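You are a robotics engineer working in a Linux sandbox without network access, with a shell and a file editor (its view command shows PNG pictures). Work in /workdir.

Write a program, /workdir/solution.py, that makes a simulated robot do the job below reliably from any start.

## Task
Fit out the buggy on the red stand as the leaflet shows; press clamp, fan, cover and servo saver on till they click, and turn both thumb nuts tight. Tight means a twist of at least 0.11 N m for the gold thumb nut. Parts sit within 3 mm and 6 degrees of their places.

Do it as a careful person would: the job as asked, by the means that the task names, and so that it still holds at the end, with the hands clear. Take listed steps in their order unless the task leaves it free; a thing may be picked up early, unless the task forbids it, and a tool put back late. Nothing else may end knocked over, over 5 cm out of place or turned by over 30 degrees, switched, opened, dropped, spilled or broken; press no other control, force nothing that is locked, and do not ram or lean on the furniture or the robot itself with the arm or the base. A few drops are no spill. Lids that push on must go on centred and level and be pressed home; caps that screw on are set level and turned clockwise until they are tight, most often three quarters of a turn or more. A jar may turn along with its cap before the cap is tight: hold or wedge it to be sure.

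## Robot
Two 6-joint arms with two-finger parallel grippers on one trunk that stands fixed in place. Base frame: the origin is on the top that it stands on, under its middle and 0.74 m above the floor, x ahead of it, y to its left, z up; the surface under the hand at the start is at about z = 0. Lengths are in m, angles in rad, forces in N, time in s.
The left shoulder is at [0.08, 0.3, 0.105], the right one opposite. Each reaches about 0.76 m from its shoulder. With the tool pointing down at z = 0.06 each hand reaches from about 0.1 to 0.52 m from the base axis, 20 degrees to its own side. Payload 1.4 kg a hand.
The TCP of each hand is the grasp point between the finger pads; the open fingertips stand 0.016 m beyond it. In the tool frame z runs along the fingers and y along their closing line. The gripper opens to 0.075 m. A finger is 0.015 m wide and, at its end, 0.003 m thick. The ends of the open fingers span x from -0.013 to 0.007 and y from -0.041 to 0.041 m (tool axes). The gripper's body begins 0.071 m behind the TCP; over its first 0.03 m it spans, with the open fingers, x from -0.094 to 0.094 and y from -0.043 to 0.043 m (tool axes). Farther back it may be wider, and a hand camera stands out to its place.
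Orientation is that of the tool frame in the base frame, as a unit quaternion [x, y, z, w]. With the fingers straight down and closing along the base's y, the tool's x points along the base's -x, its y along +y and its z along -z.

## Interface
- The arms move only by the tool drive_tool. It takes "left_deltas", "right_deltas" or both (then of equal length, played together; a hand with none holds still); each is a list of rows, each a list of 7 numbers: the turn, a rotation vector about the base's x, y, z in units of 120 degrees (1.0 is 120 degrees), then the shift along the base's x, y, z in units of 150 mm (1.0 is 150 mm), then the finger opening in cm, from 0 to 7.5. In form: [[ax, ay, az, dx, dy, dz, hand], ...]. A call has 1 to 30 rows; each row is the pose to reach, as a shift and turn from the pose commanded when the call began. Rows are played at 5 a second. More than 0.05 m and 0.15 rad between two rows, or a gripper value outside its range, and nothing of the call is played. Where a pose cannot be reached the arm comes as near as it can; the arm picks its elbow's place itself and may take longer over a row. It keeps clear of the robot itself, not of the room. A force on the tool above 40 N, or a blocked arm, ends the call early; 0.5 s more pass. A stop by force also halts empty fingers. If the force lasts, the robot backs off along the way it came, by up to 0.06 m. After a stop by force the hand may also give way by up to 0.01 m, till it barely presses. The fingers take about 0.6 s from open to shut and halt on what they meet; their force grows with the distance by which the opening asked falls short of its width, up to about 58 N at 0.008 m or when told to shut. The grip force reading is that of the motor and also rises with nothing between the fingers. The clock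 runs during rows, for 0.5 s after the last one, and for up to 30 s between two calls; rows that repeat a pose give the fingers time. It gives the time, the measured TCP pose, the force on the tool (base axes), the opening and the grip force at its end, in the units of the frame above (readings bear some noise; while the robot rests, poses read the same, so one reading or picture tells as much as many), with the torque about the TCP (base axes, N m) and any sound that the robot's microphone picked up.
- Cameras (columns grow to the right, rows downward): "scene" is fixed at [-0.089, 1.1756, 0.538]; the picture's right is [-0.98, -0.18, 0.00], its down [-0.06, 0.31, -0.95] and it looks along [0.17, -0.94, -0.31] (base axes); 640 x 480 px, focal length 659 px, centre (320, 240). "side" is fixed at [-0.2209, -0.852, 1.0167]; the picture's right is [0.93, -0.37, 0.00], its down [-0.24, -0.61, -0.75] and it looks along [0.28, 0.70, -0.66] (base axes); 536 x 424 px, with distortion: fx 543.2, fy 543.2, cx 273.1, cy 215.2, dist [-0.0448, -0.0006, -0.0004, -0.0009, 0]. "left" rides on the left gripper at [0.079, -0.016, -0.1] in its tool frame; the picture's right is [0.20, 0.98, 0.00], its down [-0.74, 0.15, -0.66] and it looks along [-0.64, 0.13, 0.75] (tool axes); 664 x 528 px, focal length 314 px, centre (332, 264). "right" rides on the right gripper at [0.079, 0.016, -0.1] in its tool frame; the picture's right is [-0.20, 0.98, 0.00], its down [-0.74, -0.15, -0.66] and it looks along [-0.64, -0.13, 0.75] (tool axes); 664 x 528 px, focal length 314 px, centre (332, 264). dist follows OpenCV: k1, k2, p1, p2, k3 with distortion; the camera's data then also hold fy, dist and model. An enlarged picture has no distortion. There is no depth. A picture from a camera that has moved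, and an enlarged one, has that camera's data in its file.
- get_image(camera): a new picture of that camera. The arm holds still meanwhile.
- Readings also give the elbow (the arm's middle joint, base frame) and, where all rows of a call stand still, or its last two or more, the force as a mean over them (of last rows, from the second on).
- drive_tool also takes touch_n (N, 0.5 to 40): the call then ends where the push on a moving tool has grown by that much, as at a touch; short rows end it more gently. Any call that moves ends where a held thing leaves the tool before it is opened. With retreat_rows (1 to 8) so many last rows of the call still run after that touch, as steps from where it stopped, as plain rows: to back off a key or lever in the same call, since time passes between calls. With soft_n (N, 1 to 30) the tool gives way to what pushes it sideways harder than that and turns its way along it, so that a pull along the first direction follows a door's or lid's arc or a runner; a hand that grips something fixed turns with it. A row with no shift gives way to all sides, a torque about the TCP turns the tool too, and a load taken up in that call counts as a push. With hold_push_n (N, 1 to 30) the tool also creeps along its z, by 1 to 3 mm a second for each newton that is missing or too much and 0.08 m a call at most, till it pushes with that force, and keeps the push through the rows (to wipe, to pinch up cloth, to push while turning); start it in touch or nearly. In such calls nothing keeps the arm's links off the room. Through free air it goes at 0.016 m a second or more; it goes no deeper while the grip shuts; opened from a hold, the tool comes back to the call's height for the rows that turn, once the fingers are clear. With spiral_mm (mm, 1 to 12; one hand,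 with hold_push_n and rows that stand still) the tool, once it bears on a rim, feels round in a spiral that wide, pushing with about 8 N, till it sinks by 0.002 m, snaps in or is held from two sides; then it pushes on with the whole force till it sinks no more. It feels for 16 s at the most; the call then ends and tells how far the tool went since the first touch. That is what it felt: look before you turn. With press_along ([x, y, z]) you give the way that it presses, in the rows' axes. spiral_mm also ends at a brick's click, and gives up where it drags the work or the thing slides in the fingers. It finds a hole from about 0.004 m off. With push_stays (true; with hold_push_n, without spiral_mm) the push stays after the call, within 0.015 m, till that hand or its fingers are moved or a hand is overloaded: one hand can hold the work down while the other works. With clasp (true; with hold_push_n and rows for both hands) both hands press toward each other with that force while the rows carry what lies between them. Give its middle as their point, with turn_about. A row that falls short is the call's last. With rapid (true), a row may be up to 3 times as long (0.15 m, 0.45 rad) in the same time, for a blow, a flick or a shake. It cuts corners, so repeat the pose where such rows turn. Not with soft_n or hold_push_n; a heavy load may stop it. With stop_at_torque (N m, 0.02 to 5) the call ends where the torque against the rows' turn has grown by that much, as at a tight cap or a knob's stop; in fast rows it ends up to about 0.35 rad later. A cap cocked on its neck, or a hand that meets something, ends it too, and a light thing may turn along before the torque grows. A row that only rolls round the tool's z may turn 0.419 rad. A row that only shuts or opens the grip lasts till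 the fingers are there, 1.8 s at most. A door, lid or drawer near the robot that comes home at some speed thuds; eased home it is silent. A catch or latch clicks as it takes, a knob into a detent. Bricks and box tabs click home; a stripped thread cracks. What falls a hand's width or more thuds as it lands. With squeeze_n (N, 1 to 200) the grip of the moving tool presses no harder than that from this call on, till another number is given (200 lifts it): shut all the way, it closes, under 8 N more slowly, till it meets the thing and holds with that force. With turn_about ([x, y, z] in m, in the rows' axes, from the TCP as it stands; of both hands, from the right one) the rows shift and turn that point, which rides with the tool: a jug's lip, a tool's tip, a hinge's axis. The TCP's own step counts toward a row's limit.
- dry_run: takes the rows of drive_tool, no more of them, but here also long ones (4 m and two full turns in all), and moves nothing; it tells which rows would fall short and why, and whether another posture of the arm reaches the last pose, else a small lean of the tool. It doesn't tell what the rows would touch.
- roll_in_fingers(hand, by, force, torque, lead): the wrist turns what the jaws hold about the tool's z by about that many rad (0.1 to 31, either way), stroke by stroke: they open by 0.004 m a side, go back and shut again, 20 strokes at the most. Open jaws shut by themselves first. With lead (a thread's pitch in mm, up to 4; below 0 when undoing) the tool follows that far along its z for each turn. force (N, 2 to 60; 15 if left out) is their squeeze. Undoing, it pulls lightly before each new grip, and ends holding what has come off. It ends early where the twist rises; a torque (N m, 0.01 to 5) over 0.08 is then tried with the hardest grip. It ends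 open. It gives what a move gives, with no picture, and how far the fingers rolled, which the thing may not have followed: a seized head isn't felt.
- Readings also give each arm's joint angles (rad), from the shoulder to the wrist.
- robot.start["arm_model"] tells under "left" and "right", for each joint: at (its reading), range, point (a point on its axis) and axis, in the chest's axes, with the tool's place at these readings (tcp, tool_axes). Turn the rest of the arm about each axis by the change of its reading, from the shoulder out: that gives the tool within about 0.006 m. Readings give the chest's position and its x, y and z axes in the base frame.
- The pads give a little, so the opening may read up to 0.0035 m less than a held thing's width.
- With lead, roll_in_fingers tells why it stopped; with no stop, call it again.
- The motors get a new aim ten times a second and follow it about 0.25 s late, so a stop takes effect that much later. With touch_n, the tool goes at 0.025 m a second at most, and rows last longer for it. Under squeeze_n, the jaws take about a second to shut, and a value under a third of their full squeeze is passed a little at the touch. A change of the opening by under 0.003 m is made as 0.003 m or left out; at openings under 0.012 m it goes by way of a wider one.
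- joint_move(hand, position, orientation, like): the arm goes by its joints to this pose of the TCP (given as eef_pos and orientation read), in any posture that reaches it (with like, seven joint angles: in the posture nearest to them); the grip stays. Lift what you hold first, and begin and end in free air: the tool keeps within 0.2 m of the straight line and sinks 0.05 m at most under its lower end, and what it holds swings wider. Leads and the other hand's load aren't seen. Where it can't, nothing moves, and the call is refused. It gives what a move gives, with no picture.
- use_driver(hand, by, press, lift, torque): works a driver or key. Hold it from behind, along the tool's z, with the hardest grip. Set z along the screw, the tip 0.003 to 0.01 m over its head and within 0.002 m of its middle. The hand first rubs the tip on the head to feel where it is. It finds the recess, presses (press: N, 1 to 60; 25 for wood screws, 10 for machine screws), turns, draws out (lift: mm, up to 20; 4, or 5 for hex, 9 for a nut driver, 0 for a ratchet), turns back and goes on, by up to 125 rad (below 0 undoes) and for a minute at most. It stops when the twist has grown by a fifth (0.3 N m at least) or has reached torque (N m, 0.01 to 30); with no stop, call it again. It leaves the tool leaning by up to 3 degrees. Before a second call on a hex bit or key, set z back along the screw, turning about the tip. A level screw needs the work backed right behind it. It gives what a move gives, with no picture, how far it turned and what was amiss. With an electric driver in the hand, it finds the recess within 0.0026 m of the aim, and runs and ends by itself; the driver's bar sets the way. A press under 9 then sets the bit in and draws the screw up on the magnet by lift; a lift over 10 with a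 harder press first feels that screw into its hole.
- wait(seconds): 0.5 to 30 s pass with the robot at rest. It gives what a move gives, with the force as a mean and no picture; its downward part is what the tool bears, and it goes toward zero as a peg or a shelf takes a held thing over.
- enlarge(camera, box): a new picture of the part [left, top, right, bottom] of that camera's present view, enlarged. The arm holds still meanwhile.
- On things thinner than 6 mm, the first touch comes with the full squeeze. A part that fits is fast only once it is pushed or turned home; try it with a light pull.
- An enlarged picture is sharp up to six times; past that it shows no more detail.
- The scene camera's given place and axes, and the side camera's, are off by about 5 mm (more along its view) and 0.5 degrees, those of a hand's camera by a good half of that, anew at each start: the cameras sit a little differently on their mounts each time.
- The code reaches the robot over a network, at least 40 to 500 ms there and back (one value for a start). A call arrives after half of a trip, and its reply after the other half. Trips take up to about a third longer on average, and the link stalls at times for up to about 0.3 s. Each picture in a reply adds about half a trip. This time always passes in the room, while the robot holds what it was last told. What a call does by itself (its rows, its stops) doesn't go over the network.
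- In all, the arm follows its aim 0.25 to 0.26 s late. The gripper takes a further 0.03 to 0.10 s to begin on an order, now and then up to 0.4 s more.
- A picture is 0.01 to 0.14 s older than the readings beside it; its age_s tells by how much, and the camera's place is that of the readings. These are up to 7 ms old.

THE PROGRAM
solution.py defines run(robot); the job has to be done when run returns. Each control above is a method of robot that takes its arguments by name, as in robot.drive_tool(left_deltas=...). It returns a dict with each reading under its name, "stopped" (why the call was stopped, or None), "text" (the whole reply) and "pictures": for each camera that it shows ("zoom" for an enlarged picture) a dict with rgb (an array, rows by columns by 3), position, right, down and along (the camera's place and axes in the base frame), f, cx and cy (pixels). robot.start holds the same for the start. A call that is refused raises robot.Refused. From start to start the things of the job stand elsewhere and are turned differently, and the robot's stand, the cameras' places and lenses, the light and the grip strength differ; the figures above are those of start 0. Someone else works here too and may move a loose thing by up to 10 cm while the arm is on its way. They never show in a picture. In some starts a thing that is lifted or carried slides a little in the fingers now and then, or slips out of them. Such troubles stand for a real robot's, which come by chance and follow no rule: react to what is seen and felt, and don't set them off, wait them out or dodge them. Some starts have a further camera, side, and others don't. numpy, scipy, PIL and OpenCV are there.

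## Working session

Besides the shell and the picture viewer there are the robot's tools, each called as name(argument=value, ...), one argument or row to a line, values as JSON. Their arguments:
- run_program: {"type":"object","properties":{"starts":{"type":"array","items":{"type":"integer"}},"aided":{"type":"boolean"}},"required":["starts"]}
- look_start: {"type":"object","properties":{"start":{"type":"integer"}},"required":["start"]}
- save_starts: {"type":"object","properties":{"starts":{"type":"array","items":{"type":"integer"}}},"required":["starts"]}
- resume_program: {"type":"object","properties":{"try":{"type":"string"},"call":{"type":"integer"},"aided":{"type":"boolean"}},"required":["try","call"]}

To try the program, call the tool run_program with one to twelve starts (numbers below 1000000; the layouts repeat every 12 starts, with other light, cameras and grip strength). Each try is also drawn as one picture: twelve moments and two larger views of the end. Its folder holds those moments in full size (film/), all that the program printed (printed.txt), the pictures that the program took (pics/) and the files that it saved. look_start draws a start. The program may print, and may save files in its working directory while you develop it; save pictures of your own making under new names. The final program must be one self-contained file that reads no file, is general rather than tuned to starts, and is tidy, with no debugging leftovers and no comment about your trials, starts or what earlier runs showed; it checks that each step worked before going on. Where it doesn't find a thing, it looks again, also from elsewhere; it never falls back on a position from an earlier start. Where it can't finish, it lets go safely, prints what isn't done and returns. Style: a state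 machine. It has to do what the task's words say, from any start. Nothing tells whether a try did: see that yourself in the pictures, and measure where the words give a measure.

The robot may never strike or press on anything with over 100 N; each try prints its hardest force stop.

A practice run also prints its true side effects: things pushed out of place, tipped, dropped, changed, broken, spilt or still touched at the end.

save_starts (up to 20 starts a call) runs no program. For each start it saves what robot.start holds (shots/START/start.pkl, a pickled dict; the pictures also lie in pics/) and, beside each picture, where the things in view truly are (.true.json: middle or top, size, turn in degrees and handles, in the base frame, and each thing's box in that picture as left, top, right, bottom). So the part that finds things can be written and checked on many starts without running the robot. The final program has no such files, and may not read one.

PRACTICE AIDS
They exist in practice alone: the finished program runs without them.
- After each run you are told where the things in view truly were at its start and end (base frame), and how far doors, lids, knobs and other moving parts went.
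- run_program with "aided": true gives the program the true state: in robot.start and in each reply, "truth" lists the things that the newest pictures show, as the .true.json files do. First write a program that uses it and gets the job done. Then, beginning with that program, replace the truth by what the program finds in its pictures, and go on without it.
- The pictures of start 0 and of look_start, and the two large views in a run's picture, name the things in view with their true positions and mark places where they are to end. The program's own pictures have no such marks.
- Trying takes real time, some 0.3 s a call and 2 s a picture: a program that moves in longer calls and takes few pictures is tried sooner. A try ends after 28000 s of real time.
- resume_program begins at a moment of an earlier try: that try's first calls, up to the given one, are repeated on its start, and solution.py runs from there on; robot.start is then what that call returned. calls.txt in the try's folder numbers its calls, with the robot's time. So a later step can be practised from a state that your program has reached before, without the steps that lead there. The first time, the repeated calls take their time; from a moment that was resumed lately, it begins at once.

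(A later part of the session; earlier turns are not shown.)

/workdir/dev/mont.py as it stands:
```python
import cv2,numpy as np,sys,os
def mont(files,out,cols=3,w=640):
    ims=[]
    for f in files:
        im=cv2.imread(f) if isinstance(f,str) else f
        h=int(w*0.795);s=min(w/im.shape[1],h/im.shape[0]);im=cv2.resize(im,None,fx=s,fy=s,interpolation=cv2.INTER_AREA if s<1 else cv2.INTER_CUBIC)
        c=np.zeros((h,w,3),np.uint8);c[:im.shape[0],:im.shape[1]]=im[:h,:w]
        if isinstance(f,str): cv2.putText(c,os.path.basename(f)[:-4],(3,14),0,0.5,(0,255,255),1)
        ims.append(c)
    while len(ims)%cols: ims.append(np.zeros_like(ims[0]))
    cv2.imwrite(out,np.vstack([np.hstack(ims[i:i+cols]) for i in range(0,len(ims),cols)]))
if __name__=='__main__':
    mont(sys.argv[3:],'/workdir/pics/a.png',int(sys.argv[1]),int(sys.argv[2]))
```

```bash
cd /workdir; ls; ls src dev runs; wc -l src/* dev/*.py
```

```text
dev
pics
runs
shots
solution.py
src
start0
dev:
__pycache__
b1.py
b2.py
b3.py
c4.pkl
c5.pkl
c6.pkl
e1.py
e2.py
e3.py
h1.py
layouts.py
lib0.py
mont.py
t2.py
tools.py

runs:
002_start3
003_start3
004_start3
005_start1
005_start10
005_start8
006_start3

src:
s1_geometry.py
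s2_shapes.py
s4_vision.py
  169 src/s1_geometry.py
  114 src/s2_shapes.py
  177 src/s4_vision.py
   19 dev/b1.py
   21 dev/b2.py
   40 dev/b3.py
   12 dev/e1.py
   15 dev/e2.py
    8 dev/e3.py
   36 dev/h1.py
   31 dev/layouts.py
   94 dev/lib0.py
   13 dev/mont.py
   90 dev/t2.py
   27 dev/tools.py
  866 total
```

```bash
cd /workdir; cat src/s1_geometry.py src/s2_shapes.py
```

```text
import itertools

import cv2
import numpy as np
from scipy import ndimage
from scipy.spatial import ConvexHull
from scipy.spatial.transform import Rotation

# ----------------------------------------------------------------------------------------------------------------------
# Poses (4 x 4 matrices; most functions also take stacks of them)
# ----------------------------------------------------------------------------------------------------------------------
MM = 0.001
DEG = np.pi / 180
X, Y, Z = np.eye(3)


def rot(axis, angle):
    """Rotation about the x (0), y (1) or z (2) axis."""
    angle = np.asarray(angle, float)
    i, j = (axis + 1) % 3, (axis + 2) % 3
    r = np.zeros(angle.shape + (3, 3))
    r[..., axis, axis] = 1
    r[..., i, i] = r[..., j, j] = np.cos(angle)
    r[..., j, i] = np.sin(angle)
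    r[..., i, j] = -r[..., j, i]
    return r


def pose(r=np.eye(3), p=(0, 0, 0)):
    r, p = np.asarray(r, float), np.asarray(p, float)
    m = np.zeros(np.broadcast_shapes(r.shape[:-2], p.shape[:-1]) + (4, 4))
    m[..., :3, :3], m[..., :3, 3], m[..., 3, 3] = r, p, 1
    return m


def flat(x, y, z=0.0, yaw=0.0):
    return pose(rot(2, yaw), np.stack(np.broadcast_arrays(x, y, z), -1))


def inv(m):
    r = np.swapaxes(m[..., :3, :3], -1, -2)
    return pose(r, -np.einsum('...ij,...j->...i', r, m[..., :3, 3]))


def apply(m, points):
    points = np.asarray(points, float)
    if m.ndim == 2:
        return points @ m[:3, :3].T + m[:3, 3]
    return points @ np.swapaxes(m[..., :3, :3], -1, -2) + (m[..., None, :3, 3] if points.ndim > 1 else m[..., :3, 3])


def turn(vector):
    return Rotation.from_rotvec(np.array(vector, float)).as_matrix()


def turn_of(r):
    return Rotation.from_matrix(r).as_rotvec()


def nudge(step):
    """The pose of a small step: three shifts, then a rotation vector."""
    return pose(turn(step[3:]), step[:3])


def step_of(m):
    return np.concatenate([m[..., :3, 3], turn_of(m[..., :3, :3])], -1)


def shifted(m, shift):
    out = m.copy()
    out[..., :3, 3] += shift
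    return out


def between(a, b, t):
    """Poses on the straight way from a (t = 0) to b (t = 1)."""
    t = np.asarray(t, float)[..., None]
    return pose(turn(t * turn_of(b[:3, :3] @ a[:3, :3].T)) @ a[:3, :3], a[:3, 3] + t * (b[:3, 3] - a[:3, 3]))


def apart(a, b):
    """Distance and angle between two poses."""
    step = step_of(inv(a) @ b)
    return norm(step[..., :3]), norm(step[..., 3:])


def norm(v):
    return np.linalg.norm(v, axis=-1)


def unit(v):
    v = np.asarray(v, float)
    return v / np.maximum(norm(v), 1e-12)[..., None]


def yaw_of(m):
    return np.arctan2(m[..., 1, 0], m[..., 0, 0])


def wrap(angle, period=2 * np.pi):
    return (angle + period / 2) % period - period / 2


def squared_up(r):
    u, _, v = np.linalg.svd(r)
    return u @ v


# ----------------------------------------------------------------------------------------------------------------------
# Arm kinematics. Joints: base turn, shoulder, elbow, wrist pitch, wrist swing, wrist roll; the same signs on both arms.
# ----------------------------------------------------------------------------------------------------------------------
HANDS = ('left', 'right')
SIDE = {'left': 1, 'right': -1}
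JOINT_AXES = (2, 1, 1, 1, 0, 2)
JOINT_OFFSETS = ((0, 0, 0), (0.02, 0, 0), (0, 0, 0.264), (-0.06, 0, 0.245), (0, 0, 0.074), (0, 0, 0))
TCP_OFFSET = np.array([0.044, 0, 0.1663])
LOWER = np.array([-2.58, -1.536, 0.035, -1.536, -1.536, -2.059])
UPPER = np.array([2.58, 2.059, 3.054, 1.536, 1.536, 2.059])
DOWN = np.diag([-1.0, 1.0, -1.0])


def arm_base(hand):
    return np.array([0.06, 0.3 * SIDE[hand], 0.105])


def link_frames(hand, q):
    """The frames behind the six joints, then that of the tool."""
    q = np.asarray(q, float)
    frames = [pose(p=arm_base(hand))]
    for i, (axis, offset) in enumerate(zip(JOINT_AXES, JOINT_OFFSETS)):
        frames.append(frames[-1] @ pose(rot(axis, q[..., i]), offset))
    return frames[1:] + [frames[-1] @ pose(p=TCP_OFFSET)]


def forward(hand, q):
    return link_frames(hand, q)[-1]


def jacobian(hand, q):
    frames = link_frames(hand, q)
    axes = np.stack([f[..., :3, a] for f, a in zip(frames, JOINT_AXES)], -2)
    levers = np.stack([frames[-1][..., :3, 3] - f[..., :3, 3] for f in frames[:6]], -2)
    return np.swapaxes(np.concatenate([np.cross(axes, levers), axes], -1), -1, -2)


def inverse(hand, tool):
    """Joint angles (elbow up) for a tool pose, and how far they keep from the ends of their ranges (< 0: out of reach)."""
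    r = tool[..., :3, :3]
    wrist = tool[..., :3, 3] - r @ TCP_OFFSET - arm_base(hand)
    yaw = np.arctan2(wrist[..., 1], wrist[..., 0])
    local = rot(2, -yaw) @ r
    swing = -np.arcsin(np.clip(local[..., 1, 2], -1, 1))
    pitch = np.arctan2(local[..., 0, 2], local[..., 2, 2]) % (2 * np.pi)
    roll = np.arctan2(local[..., 1, 0], local[..., 1, 1])
    out = np.hypot(wrist[..., 0], wrist[..., 1]) - 0.02 - 0.074 * np.sin(pitch)
    up = wrist[..., 2] - 0.074 * np.cos(pitch)
    upper, fore = 0.264, np.hypot(0.245, 0.06)
    cosine = (out ** 2 + up ** 2 - upper ** 2 - fore ** 2) / (2 * upper * fore)
    bend = np.arccos(np.clip(cosine, -1, 1))
    shoulder = np.arctan2(out, up) - np.arctan2(fore * np.sin(bend), upper + fore * np.cos(bend))
    elbow = bend + np.arctan2(0.06, 0.245)
    q = np.stack([yaw, shoulder, elbow, pitch - shoulder - elbow, swing, roll], -1)
    return q, np.minimum(np.minimum(q - LOWER, UPPER - q).min(-1), 2 * (0.97 - cosine))


def camera_mount(hand):
    s = SIDE[hand]
    axes = np.array([[0.203 * s, 0.9792, 0], [-0.7385, 0.1531 * s, -0.6566], [-0.643, 0.1333 * s, 0.7542]])
    return pose(squared_up(axes.T), (0.0787, -0.0165 * s, -0.1001))
from s1_geometry import *  # DEV

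# ----------------------------------------------------------------------------------------------------------------------
# Shapes: unions of coloured convex solids, given in mm
# ----------------------------------------------------------------------------------------------------------------------
COLOURS = {
    'wood': (120, 95, 62), 'plate': (118, 126, 130), 'black': (24, 24, 25), 'hand': (42, 42, 42),
    'blue': (25, 72, 150), 'stand': (150, 52, 42), 'red': (120, 18, 14), 'orange': (165, 68, 14),
    'purple': (66, 30, 104), 'gold': (150, 108, 26), 'yellow': (130, 122, 14), 'white': (190, 190, 186),
    'silver': (120, 120, 118), 'clear': (140, 130, 114), 'any': (0, 0, 0),
}
COLOUR_NAMES = list(COLOURS)


def prism(colour, outline, axis, low, high):
    """A convex outline drawn out along an axis; the outline's coordinates are the other two, in their order."""
    outline = np.array(outline, float)
    return colour, np.vstack([np.insert(outline, axis, end, axis=1) for end in (low, high)])


def block(colour, x, y, z):
    """A box; each side is given by its two ends, or by its length where it is centred."""
    x, y, z = [(-s / 2, s / 2) if np.isscalar(s) else s for s in (x, y, z)]
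    return prism(colour, [(x[0], y[0]), (x[1], y[0]), (x[1], y[1]), (x[0], y[1])], 2, *z)


def disc(colour, axis, diameter, low, high, at=(0, 0), sides=32):
    a = np.arange(sides) * 2 * np.pi / sides
    return prism(colour, np.c_[np.cos(a), np.sin(a)] * diameter / 2 + at, axis, low, high)


def rod(colour, start, end, diameter):
    along = unit(np.subtract(end, start))
    u = unit(np.cross(along, (0.3, 0.9, 0.2)))
    a = np.arange(14)[:, None] * np.pi / 7
    ring = (np.cos(a) * u + np.sin(a) * np.cross(along, u)) * diameter / 2
    return colour, np.vstack([ring + start, ring + end])


def tray(colour, x, y, size_x, size_y, z, wall):
    """Four walls round a free rectangle of the given size."""
    a, b = size_x / 2, size_y / 2
    return ([block(colour, (x + s * a, x + s * (a + wall)), (y - b - wall, y + b + wall), z) for s in (-1, 1)]
            + [block(colour, (x - a, x + a), (y + s * b, y + s * (b + wall)), z) for s in (-1, 1)])


def mirrored(solids, axis=0):
    flip = np.where(np.arange(3) == axis, -1, 1)
    return solids + [(colour, corners * flip) for colour, corners in solids]


class Shape:
    """Solids with their planes and edges. Those in `rough` hide and obstruct, but their edges are not looked for."""

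    def __init__(self, solids, rough=()):
        self.exact = len(solids)
        solids = list(solids) + list(rough)
        self.colour = np.array([COLOUR_NAMES.index(colour) for colour, _ in solids])
        self.solids = [np.array(corners, float) * MM for _, corners in solids]
        self.corners = np.vstack(self.solids)
        self.centres = np.array([(c.min(0) + c.max(0)) / 2 for c in self.solids])
        self.radii = np.array([norm(c - m).max() for c, m in zip(self.solids, self.centres)])
        self.low, self.high = self.corners.min(0), self.corners.max(0)
        self.middle, self.radius = (self.low + self.high) / 2, norm(self.high - self.low) / 2
        planes, edges, normals, first = [], [], [], 0
        for index, corners in enumerate(self.solids):
            hull = ConvexHull(corners)
            planes.append(hull.equations[np.unique(hull.equations.round(5) + 0.0, axis=0, return_index=True)[1]])
            for face, neighbours in enumerate(hull.neighbors if index < self.exact else ()):
                for k, other in enumerate(neighbours):
                    pair = hull.equations[[face, other], :3]
                    if other > face and pair[0] @ pair[1] < 0.99999:
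                        edges.append(np.delete(hull.simplices[face], k) + first)
                        normals.append(pair)
            first += len(corners)
        most = max(len(p) for p in planes)
        self.planes = np.array([p[np.arange(most) % len(p)] for p in planes])
        self.edges, self.normals = np.array(edges, int).reshape(-1, 2), np.array(normals).reshape(-1, 2, 3)
        self.sharp = (self.normals[:, 0] * self.normals[:, 1]).sum(1) < 0.8

    def cast(self, eye, rays):
        """For unit rays from a point: the distance to the first solid (inf for none), its index and its normal."""
        offsets = self.centres - eye
        along = rays @ offsets.T
        ray, solid = np.nonzero(((offsets ** 2).sum(1) - along ** 2 < self.radii ** 2) & (along > -self.radii))
        distance, index, normal = np.full(len(rays), np.inf), np.zeros(len(rays), int), np.zeros((len(rays), 3))
        if len(ray):
            height = (self.planes[..., :3] @ eye + self.planes[..., 3])[solid]
            slope = np.einsum('ijk,ik->ij', self.planes[solid, :, :3], rays[ray])
            slope[np.abs(slope) < 1e-12] = 1e-12
            reach = -height / slope
            entries = np.where(slope < 0, reach, -np.inf)
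            entry = entries.max(1)
            hits = np.nonzero((entry < np.where(slope > 0, reach, np.inf).min(1)) & (entry > 0))[0]
            hits = hits[np.argsort(-entry[hits])]
            distance[ray[hits]], index[ray[hits]] = entry[hits], solid[hits]
            normal[ray[hits]] = self.planes[solid[hits], entries[hits].argmax(1), :3]
        return distance, index, normal


def cast(things, rays):
    """Casts rays from the camera at (shape, pose in the camera) pairs: distance, colour, normal and thing of each hit."""
    distance, normal = np.full(len(rays), np.inf), np.zeros((len(rays), 3))
    colour, thing = np.full(len(rays), COLOUR_NAMES.index('wood')), np.full(len(rays), -1)
    for k, (shape, where) in enumerate(things):
        middle = apply(where, shape.middle)
        near = np.nonzero(middle @ middle - (rays @ middle) ** 2 < shape.radius ** 2)[0]
        if len(near):
            d, index, n = shape.cast(inv(where)[:3, 3], rays[near] @ where[:3, :3])
            nearer = d < distance[near]
            hit = near[nearer]
            distance[hit], colour[hit], thing[hit] = d[nearer], shape.colour[index[nearer]], k
            normal[hit] = n[nearer] @ where[:3, :3].T
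    return distance, colour, normal, thing
```

```bash
cd /workdir; cat src/s4_vision.py dev/lib0.py dev/t2.py
```

```text
from s2_shapes import *  # DEV

# ----------------------------------------------------------------------------------------------------------------------
# Pictures, and the fitting of shapes to the edges in them
# ----------------------------------------------------------------------------------------------------------------------
def features(rgb):
    """Log brightness and two hue values that change little with shade."""
    rgb = np.asarray(rgb, np.float32)
    level = rgb.mean(-1) + 16
    r, g, b = rgb[..., 0], rgb[..., 1], rgb[..., 2]
    return np.stack([np.log(level), (r - g) / level, ((r + g) / 2 - b) / level], -1)


COLOUR_FEATURES = features(list(COLOURS.values()))


class View:
    """One picture with its lens."""

    def __init__(self, picture, gain=(1, 1, 1)):
        self.rgb = cv2.GaussianBlur(np.asarray(picture['rgb'], np.float32), (0, 0), 0.8) * np.float32(gain)
        self.features = features(self.rgb)
        self.f, self.centre = picture['f'], np.array([picture['cx'], picture['cy']]) - 0.5
        self.size = np.array(self.rgb.shape[1::-1])

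    def project(self, points):
        return points[..., :2] / np.maximum(points[..., 2:], 1e-3) * self.f + self.centre

    def rays(self, pixels):
        return unit(np.concatenate([(pixels - self.centre) / self.f, np.ones_like(pixels[..., :1])], -1))

    def inside(self, pixels, margin=0):
        return np.all((pixels >= margin) & (pixels <= self.size - 1 - margin), -1)

    def sample(self, pixels, image=None):
        grid = np.float32(pixels).reshape(len(pixels), -1, 2)
        image = self.features if image is None else image
        values = cv2.remap(image, grid, None, cv2.INTER_LINEAR, borderMode=cv2.BORDER_REPLICATE)
        return values.reshape(pixels.shape[:-1] + image.shape[2:])


class Outline:
    """Points on the visible edges of a shape, with the change of colour that is expected across each."""

    def __init__(self, view, shape, where, others=(), count=500):
        self.view = view
        ends = shape.corners[shape.edges]
        facing = np.einsum('ijk,ik->ij', shape.normals, inv(where)[:3, 3] - ends[:, 0]) > 0
        seen = apply(where, ends)
        used = (facing[:, 0] != facing[:, 1]) | (facing.all(1) & shape.sharp)
        corners = view.project(seen)
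        used &= (seen[..., 2].max(1) > 0.02) & (corners.max(1) > 0).all(1) & (corners.min(1) < view.size).all(1)
        used = np.nonzero(used)[0]
        length = norm(seen[used, 1] - seen[used, 0]) * view.f / np.maximum(seen[used, :, 2].mean(1), 0.05)
        total = np.r_[0, np.cumsum(length)]
        spacing = max(2.5, min(total[-1] / (2.5 * count), 9.0))
        marks = np.arange(spacing / 2, total[-1], spacing)
        k = np.searchsorted(total, marks, 'right') - 1
        edge, t = used[k], ((marks - total[k]) / length[k])[:, None]
        points = seen[edge, 0] * (1 - t) + seen[edge, 1] * t
        pixels = view.project(points)
        keep = (points[:, 2] > 0.02) & view.inside(pixels, 4)
        edge, t, points, pixels = edge[keep], t[keep], points[keep], pixels[keep]
        along = unit(view.project(points + 1e-4 * unit(seen[edge, 1] - seen[edge, 0])) - pixels)
        across = along[:, ::-1] * (-1, 1)
        rays = view.rays(np.vstack([pixels + s * across for s in (-0.3, 0.3, -2.5, 2.5)]))
        hits = cast([(shape, where), *others], rays)
        distance, colour, normal, thing = [h.reshape((4, len(pixels)) + h.shape[1:]) for h in hits]
        depth = norm(points)
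        keep = (distance[:2].min(0) > depth - 0.0012) & (thing[:2] == 0).any(0)
        keep &= (colour != COLOUR_NAMES.index('any')).all(0) & (colour[0] == colour[2]) & (colour[1] == colour[3])
        self.contrast = COLOUR_FEATURES[colour[1]] - COLOUR_FEATURES[colour[0]]
        self.plain = colour[0] == colour[1]
        keep &= ~self.plain | ((normal[0] * normal[1]).sum(1) < 0.8) & (colour[0] != COLOUR_NAMES.index('black'))
        self.contrast, self.plain, self.colours = self.contrast[keep], self.plain[keep], colour[:2, keep].T
        self.edge, self.t = edge[keep], t[keep]
        self.points, self.pixels, self.across = apply(inv(where), points[keep]), pixels[keep], across[keep]
        self.spacing = spacing

    def strength(self, reach, step=1.0):
        """How well the picture shows each edge at each offset across it, from -reach to reach steps."""
        offsets = np.arange(-reach - 1, reach + 2)[:, None, None] * step
        along = self.across[:, ::-1] * (1, -1)
        grid = np.swapaxes(self.pixels + offsets * self.across, 0, 1)
        profile = sum(self.view.sample(grid + s * step * along[:, None]) for s in (-1.2, 0, 1.2)) / 3
        change = profile[:, 2:] - profile[:, :-2]
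        expected = self.contrast * (0.6, 1.5, 1.5)
        signed = np.einsum('ijk,ik->ij', change * (1, 1.5, 1.5), unit(expected))
        value = np.where(self.plain[:, None], 0.5 * np.abs(change[..., 0]), np.maximum(signed, 0))
        usual = np.where(self.plain, 0.1, np.clip(0.12 * norm(expected), 0.04, 0.15))[:, None]
        return value / (value + usual)

    def slopes(self, where):
        """How each point moves across its edge (px) with a small step of the shape in its own frame."""
        seen = apply(where, self.points)
        push = np.c_[self.across, -(self.across * seen[:, :2]).sum(1) / seen[:, 2]] * self.view.f / seen[:, 2:]
        push = push @ where[:3, :3]
        return np.c_[push, np.cross(self.points, push)]

    def offsets(self, where):
        return ((self.view.project(apply(where, self.points)) - self.pixels) * self.across).sum(1)


def peaks(strength, step=1.0):
    """Strength and exact offset of the local maxima along each row; zero strength elsewhere."""
    before, here, after = strength[:, :-2], strength[:, 1:-1], strength[:, 2:]
    top = (here >= before) & (here > after) & (here > 0.25)
    fine = 0.5 * (before - after) / np.minimum(before - 2 * here + after, -1e-6)
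    return here * top, (np.arange(here.shape[1]) - here.shape[1] // 2 + np.clip(fine, -0.5, 0.5)) * step


class Fit:
    """The pose of a shape in a camera that best explains the edges in some pictures, given a guess and its spread."""

    def __init__(self, views, shape, guess, spread, others=(), reaches=(10, 5, 3), start=None, count=500):
        prior = np.diag(1 / np.square(spread)) if np.ndim(spread) == 1 else np.linalg.inv(spread)
        self.where = guess if start is None else start
        self.information, self.score, self.points, self.matches = np.zeros((6, 6)), 0.0, 0, []
        finest = max(v.f for v in views)
        for reach in reaches:
            found = []
            for view in views:
                outline = Outline(view, shape, self.where, others, count)
                if len(outline.points):
                    span = max(3.0, reach * view.f / finest)
                    step = max(1.0, span / 14)
                    strength = outline.strength(int(span / step) + 2, step)
                    found.append((outline, span, *peaks(strength, step)))
            if not found:
                self.score = 0.0
                return
            for narrow in (0.6, 0.4, 0.25, 0.2):
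                self.refine(found, narrow, guess, prior)

    def refine(self, found, narrow, guess, prior):
        information, pull, self.matches, good, total = np.zeros((6, 6)), np.zeros(6), [], 0.0, 0.0
        for outline, span, strength, offset in found:
            width = max(0.8, narrow * span)
            miss = offset - outline.offsets(self.where)[:, None]
            value = strength ** 2 * np.exp(-0.5 * (miss / width) ** 2)
            best = value.argmax(1)[:, None]
            weight, miss = np.take_along_axis(value, best, 1)[:, 0], np.take_along_axis(miss, best, 1)[:, 0]
            slopes = outline.slopes(self.where)
            share = weight * min(1.0, outline.spacing / 12) / (1.2 * width) ** 2
            information += slopes.T @ (slopes * share[:, None])
            pull += slopes.T @ (share * miss)
            counts = np.where(outline.plain, 0.2, 1.0) * outline.spacing / outline.view.f
            good += (counts * np.minimum(1, weight / 0.25)).sum()
            total += counts.sum()
            self.matches.append((outline, miss, weight))
        step = np.linalg.solve(information + prior, pull - prior @ step_of(inv(guess) @ self.where))
        self.where = self.where @ nudge(step)
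        self.information, self.score = information, good / total
        self.points = sum(len(outline.points) for outline, *_ in found)


def best_shift(view, shape, where, others=(), reach=40):
    """Turns a camera's guess of a shape's pose by the shift of its outline that meets the most edges."""
    outline = Outline(view, shape, where, others, 300)
    use = ~outline.plain
    if use.sum() < 12:
        return where, 0.0
    step = max(1.0, reach / 24)
    n = int(reach / step)
    shifts = np.stack(np.meshgrid(*[np.arange(-n, n + 1) * step] * 2), -1).reshape(-1, 2)
    smooth = cv2.GaussianBlur(view.features, (0, 0), 0.7 * step)
    slope = np.dstack([cv2.Sobel(smooth, cv2.CV_32F, 1, 0), cv2.Sobel(smooth, cv2.CV_32F, 0, 1)]) * step / 4
    at = np.rint(outline.pixels[use, None] + shifts).astype(int)
    inside = view.inside(at)
    at = np.clip(at, 0, view.size - 1)
    expected = unit(outline.contrast[use] * (0.6, 1.5, 1.5)) * (1, 1.5, 1.5)
    pattern = np.float32(np.hstack([expected * outline.across[use, :1], expected * outline.across[use, 1:]]))
    value = np.einsum('ijk,ik->ij', slope[at[..., 1], at[..., 0]], pattern)
    score = (value / (np.abs(value) + 0.12) * inside).mean(0)
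    middle = outline.pixels[use].mean(0)
    a, b = view.rays(np.array([middle, middle + shifts[score.argmax()]]))
    return pose(turn(np.cross(a, b))) @ where, score.max()
import numpy as np, pickle, time
from scipy.spatial.transform import Rotation as Ro
np.set_printoptions(precision=4,suppress=True,linewidth=170)
BASE={'left':np.array([0.06,0.3,0.105]),'right':np.array([0.06,-0.3,0.105])}
LO=np.array([-2.58,-1.536,0.035,-1.536,-1.536,-2.059]);HI=np.array([2.58,2.059,3.054,1.536,1.536,2.059])
def rot(ax,a):
    a=np.asarray(a,float);c,s=np.cos(a),np.sin(a);R=np.zeros(a.shape+(3,3));i,j=(ax+1)%3,(ax+2)%3
    R[...,ax,ax]=1;R[...,i,i]=c;R[...,j,j]=c;R[...,j,i]=s;R[...,i,j]=-s;return R
def T(R=np.eye(3),p=(0,0,0)):
    R=np.asarray(R);p=np.asarray(p,float);sh=np.broadcast_shapes(R.shape[:-2],p.shape[:-1])
    M=np.zeros(sh+(4,4));M[...,:3,:3]=R;M[...,:3,3]=p;M[...,3,3]=1;return M
def inv(M):
    R=np.swapaxes(M[...,:3,:3],-1,-2);return T(R,-np.einsum('...ij,...j->...i',R,M[...,:3,3]))
OFF=[(0,0,0),(0.02,0,0),(0,0,0.264),(-0.06,0,0.245),(0,0,0.074),(0,0,0)];AX=[2,1,1,1,0,2];TCP=np.array([0.044,0,0.1663])
def frames(h,q):
    q=np.asarray(q,float);M=T(p=BASE[h]);out=[]
    for i in range(6):
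        M=M@T(rot(AX[i],q[...,i]),OFF[i]);out.append(M)
    out.append(M@T(p=TCP));return out
def fk(h,q): return frames(h,q)[-1]
def jac(h,q):
    F=frames(h,q);p=F[-1][:3,3]
    return np.array([np.r_[np.cross(F[i][:3,AX[i]],p-F[i][:3,3]),F[i][:3,AX[i]]] for i in range(6)]).T
def ik(h,M,margin=0.03):
    R=M[...,:3,:3];W=M[...,:3,3]-R@TCP-BASE[h]
    yaw=np.arctan2(W[...,1],W[...,0]);L=rot(2,-yaw)@R
    wy=-np.arcsin(np.clip(L[...,1,2],-1,1));pitch=np.arctan2(L[...,0,2],L[...,2,2])%(2*np.pi)
    roll=np.arctan2(L[...,1,0],L[...,1,1])
    r=np.hypot(W[...,0],W[...,1])-0.02-0.074*np.sin(pitch);z=W[...,2]-0.074*np.cos(pitch)
    l2=np.hypot(.245,.06);c=(r*r+z*z-.264**2-l2**2)/(2*.264*l2);b=np.arccos(np.clip(c,-1,1))
    sh=np.arctan2(r,z)-np.arctan2(l2*np.sin(b),.264+l2*np.cos(b));el=b+np.arctan2(.06,.245)
    q=np.stack([yaw,sh,el,pitch-sh-el,wy,roll],-1)
    return q,(np.abs(c)<0.98)&np.all((q>LO+margin)&(q<HI-margin),-1)
def readq(r,h):
    a=r[h+'_joint angles'];s=-1 if h=='left' else 1
    return np.array([s*a[0],a[1],a[3],a[4],s*(a[5]-np.pi/2),s*a[6]])
def readT(r,h): return T(Ro.from_quat(r[h+'_orientation']).as_matrix(),r[h+'_eef_pos'])
def rv(R): return Ro.from_matrix(R).as_rotvec()
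def camT(p): 
    u,_,v=np.linalg.svd(np.array([p['right'],p['down'],p['along']]).T);return T(u@v,p['position'])
def mount(h):
    s=1 if h=='left' else -1
    R=np.array([[0.203*s,0.9792,0],[-0.7385,0.1531*s,-0.6566],[-0.643,0.1333*s,0.7542]]).T
    u,_,v=np.linalg.svd(R);return T(u@v,(0.0787,-0.0165*s,-0.1001))
DOWN=np.diag([-1.,1,-1])
class Dev:
    def __init__(s,robot):
        s.robot=robot;s.r=robot.start;s.log=[];s.n=0
        s.cmd={h:readT(s.r,h) for h in BASE};s.grip={h:7.5 for h in BASE}
    def call(s,name,**k):
        t=time.time();r=getattr(s.robot,name)(**k);s.n+=1
        if 'left_eef_pos' in r: s.r=r
        s.log.append(dict(n=s.n,name=name,args=k,r={a:b for a,b in r.items() if a!='pictures'},pics={c:{a:b for a,b in p.items() if a!='rgb'} for c,p in r['pictures'].items()},cmd={h:s.cmd[h].copy() for h in BASE},last={a:b for a,b in s.r.items() if a not in('pictures','truth')},dt=time.time()-t))
        if r['stopped']: print('STOP',s.n,name,r['stopped'])
        return r
    def save(s): pickle.dump(s.log,open('log.pkl','wb'))
    def q(s,h): return readq(s.r,h)
    def rows(s,h,Ms,grip=None,**k):
        if grip is not None: s.grip[h]=grip
        for i in range(0,len(Ms),30):
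            c=s.cmd[h];rows=[[*(rv(M[:3,:3]@c[:3,:3].T)/np.radians(120)),*((M[:3,3]-c[:3,3])/0.15),s.grip[h]] for M in Ms[i:i+30]]
            s.cmd[h]=Ms[i:i+30][-1].copy()
            r=s.call('drive_tool',**{h+'_deltas':[[float(x) for x in w] for w in rows]},**k)
            if r['stopped']: s.cmd[h]=readT(r,h);break
        return r
    def line(s,h,M,step=0.04,hold=0,**k):
        c=s.cmd[h];w=rv(M[:3,:3]@c[:3,:3].T);d=M[:3,3]-c[:3,3]
        n=max(1,int(np.ceil(max(np.linalg.norm(w)/0.13,np.linalg.norm(d)/step))))
        return s.rows(h,[T(Ro.from_rotvec(w*t).as_matrix()@c[:3,:3],c[:3,3]+d*t) for t in np.arange(1,n+1)/n]+[M]*hold,**k)
    def goq(s,h,q,hold=2,**k):
        q0,_=ik(h,s.cmd[h]);n=1
        while True:
            Ms=fk(h,q0+(q-q0)*(np.arange(n+1)/n)[:,None])
            if np.linalg.norm(np.diff(Ms[:,:3,3],axis=0),axis=1).max()<0.045 and np.linalg.norm(rv(Ms[1:,:3,:3]@np.swapaxes(Ms[:-1,:3,:3],1,2)),axis=1).max()<0.14: break
            n+=1
        return s.rows(h,list(Ms[1:])+[Ms[-1]]*hold,**k)
    def jmove(s,h,M):
        s.cmd[h]=M.copy();return s.call('joint_move',hand=h,position=[float(x) for x in M[:3,3]],orientation=[float(x) for x in Ro.from_matrix(M[:3,:3]).as_quat()])
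    def pic(s,c): return s.call('get_image',camera=c)['pictures'][c]
    def zoom(s,c,box): return s.call('enlarge',camera=c,box=[float(x) for x in box])['pictures']['zoom']
def project(p,X):
    c=(np.asarray(X)-p['position'])@np.array([p['right'],p['down'],p['along']]).T
    return c[...,:2]/c[...,2:]*p['f']+[p['cx'],p['cy']]
def look(h,target,dist,az,el,px=(332,115),spin=None):
    """camera at dist from target, seen from azimuth az / elevation el; returns the best joint vector or None"""
    d=np.array([np.cos(el)*np.cos(az),np.cos(el)*np.sin(az),np.sin(el)]);C=np.asarray(target)+dist*d
    ray=np.array([px[0]-332,px[1]-264,313.8]);ray/=np.linalg.norm(ray)
    R0=Ro.align_vectors([-d],[ray])[0].as_matrix()
    a=np.linspace(0,2*np.pi,72,endpoint=False)
    M=T(Ro.from_rotvec(a[:,None]*d).as_matrix()@R0,C)@inv(mount(h))
    q,ok=ik(h,M,0.06);ok&=M[:,2,3]>0.145
    ok&=frames(h,q)[5][:,2,3]>0.18
    if not ok.any(): return None
    cost=np.where(ok,q[:,4]**2+0.3*q[:,5]**2,1e9);return q[np.argmin(cost)]
import sys,json,pickle,glob,os,time
sys.path[:0]=['/workdir/src','/workdir/dev']
from s4_vision import *
from mont import mont
np.set_printoptions(precision=4,suppress=True,linewidth=170)
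def load(f):
    p=json.load(open(f[:-4]+'.json'));p={k:(np.array(v) if isinstance(v,list) else v) for k,v in p.items()}
    p['rgb']=cv2.imread(f)[...,::-1].copy();p['file']=f;return p
def camT(p): return pose(squared_up(np.array([p['right'],p['down'],p['along']]).T),p['position'])
def readq(r,h):
    a=r[h+'_joint angles'];s=-1 if h=='left' else 1
    return np.array([s*a[0],a[1],a[3],a[4],s*(a[5]-np.pi/2),s*a[6]])
def readT(r,h): return pose(Rotation.from_quat(r[h+'_orientation']).as_matrix(),r[h+'_eef_pos'])
def bright(rgb,s=1,g=0.7):
    im=(255*np.clip(np.asarray(rgb,float)[...,::-1]/255.,0,1)**g).astype(np.uint8)
    return cv2.resize(im,None,fx=s,fy=s,interpolation=cv2.INTER_CUBIC) if s!=1 else im
def draw(im,view,shape,where,others=(),s=1,col=(0,255,0),allsolids=True):
    """all visible edges as thin dots"""
    if allsolids and shape.exact<len(shape.solids):
        if not hasattr(shape,'full'): shape.full=Shape([(COLOUR_NAMES[c],v/MM) for c,v in zip(shape.colour,shape.solids)])
        shape=shape.full
    ends=shape.corners[shape.edges]
    facing=np.einsum('ijk,ik->ij',shape.normals,inv(where)[:3,3]-ends[:,0])>0
    seen=apply(where,ends[(facing[:,0]!=facing[:,1])|(facing.all(1)&shape.sharp)])
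    L=norm(seen[:,1]-seen[:,0])*view.f*s/np.maximum(seen[:,:,2].mean(1),.04)
    P=np.vstack([a+(b-a)*((np.arange(int(l/3)+1)+.5)/(int(l/3)+1))[:,None] for (a,b),l in zip(seen,L)])
    P=P[(P[:,2]>.01)&view.inside(view.project(P))]
    d=cast([(shape,where),*others],unit(P))[0];P=P[d>norm(P)-0.0004]
    uv=np.rint((view.project(P)+.5)*s-.5).astype(int).clip(0,np.array(im.shape[1::-1])-1)
    im[uv[:,1],uv[:,0]]=col
    return im
def drawfit(im,fit,view,s=1):
    for o,miss,w in fit.matches:
        if o.view is not view: continue
        p=(view.project(apply(fit.where,o.points))+.5)*s-.5
        for a,ww,pl in zip(np.rint(p).astype(int),w,o.plain):
            cv2.circle(im,tuple(int(x) for x in a),1,((255,255,0) if pl else (0,255,0)) if ww>.12 else ((255,0,255) if pl else (0,0,255)),-1)
    return im
def ortho(view,cam,origin,u,v,ur,vr,s=4.0,grid=10,gain=1.0):
    U,V=np.meshgrid(np.arange(ur[0],ur[1],1/s)+.5/s,np.arange(vr[1],vr[0],-1/s)-.5/s)
    P=(np.asarray(origin)+U[...,None]*np.asarray(u)+V[...,None]*np.asarray(v))/1000
    uv=view.project(apply(inv(cam),P.reshape(-1,3))).reshape(U.shape+(2,)).astype(np.float32)
    im=bright(cv2.remap(view.rgb,uv,None,cv2.INTER_CUBIC)*gain)
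    if grid:
        o=im.copy()
        for a in range(int(np.ceil(ur[0]/grid))*grid,int(ur[1]),grid):
            x=int((a-ur[0])*s);cv2.line(o,(x,0),(x,im.shape[0]),(0,255,0) if a%(5*grid) else (0,255,255),1)
        for a in range(int(np.ceil(vr[0]/grid))*grid,int(vr[1]),grid):
            y=int((vr[1]-a)*s);cv2.line(o,(0,y),(im.shape[1],y),(0,255,0) if a%(5*grid) else (0,255,255),1)
        im=cv2.addWeighted(im,.75,o,.25,0)
        st=grid if grid*s>=34 else 2*grid if grid*s>=17 else 5*grid
        for a in range(int(np.ceil(ur[0]/st))*st,int(ur[1]),st): cv2.putText(im,str(a),(int((a-ur[0])*s)-10,12),0,0.38,(0,255,255),1)
        for a in range(int(np.ceil(vr[0]/st))*st,int(vr[1]),st): cv2.putText(im,str(a),(2,int((vr[1]-a)*s)+4),0,0.38,(0,255,255),1)
    return im
def shots(run):
    """groups of pictures taken from one pose: dict(cam, pics, last, truth, cmd)"""
    log=pickle.load(open(run+'/log.pkl','rb'));out=[];cur={};files=[f for f in sorted(glob.glob(run+'/pics/*.png'),key=lambda f:int(os.path.basename(f).split('_')[0])) if not os.path.basename(f).startswith('000_')]
    for e in log:
        if e['name'] not in('get_image','enlarge'): cur={};continue
        c=e['args']['camera'];f=files.pop(0)
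        if c not in cur:
            cur[c]=dict(cam=c,pics=[],last=e['last'],truth={},cmd=e['cmd'],n=e['n']);out.append(cur[c])
        cur[c]['pics'].append(load(f))
        for t in e['r'].get('truth',[]): cur[c]['truth'].setdefault(t['name'],[]).append(t)
    return out
def bundle(builder,params,free,data,iters=3,reaches=(6,3),extra=None,verbose=True):
    """data: list of dict(views, where, others, spread); refines params[free] and each where"""
    from scipy.optimize import least_squares
    for it in range(iters):
        shape=builder(params);rows=[]
        base=shape.corners.copy();dC=[]
        for k in free:
            p=dict(params);p[k]+=0.01;dC.append((builder(p,True)-base)/0.01)
        n=len(free);H=np.eye(n)/4.0**2;g=np.zeros(n);sc=[]
        for d in data:
            f=Fit(d['views'],shape,d.get('guess',d['where']),d.get('spread',[.01]*3+[.05]*3),d.get('others',()),reaches,start=d['where'],count=900);d['where']=f.where;d['fit']=f;sc.append(f.score)
            A=[];b=[];w=[]
            for o,miss,wt in f.matches:
                S=o.slopes(f.where);e=shape.edges[o.edge]
                A.append(np.c_[S,np.array([((c[e[:,0]]*(1-o.t)+c[e[:,1]]*o.t)*S[:,:3]).sum(1) for c in dC]).T]);b.append(miss);w.append(wt)
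            if not A: continue
            A=np.vstack(A);b=np.concatenate(b);w=np.concatenate(w);M=A.T@(A*w[:,None]);v=A.T@(w*b)
            K=np.linalg.inv(M[:6,:6]+np.diag(1/np.square(d.get('spread',[.01]*3+[.05]*3))))
            H+=M[6:,6:]-M[6:,:6]@K@M[:6,6:];g+=v[6:]
        dx=np.linalg.solve(H,g);sd=np.sqrt(np.diag(np.linalg.inv(H)))
        for k,x in zip(free,dx): params[k]+=float(np.clip(1.3*x,-1,1))
        if verbose: print('score',np.mean(sc).round(3),np.min(sc).round(3),'step',np.abs(dx).max().round(3))
    print(', '.join(f'{k}={params[k]:.2f}' + (f'(±{s:.2f})' if s>0.08 else '') for k,s in zip(free,sd)))
def mk(solids,corners,rough=()):
    return np.vstack([c for _,c in list(solids)+list(rough)])*MM if corners else Shape(solids,rough)
```

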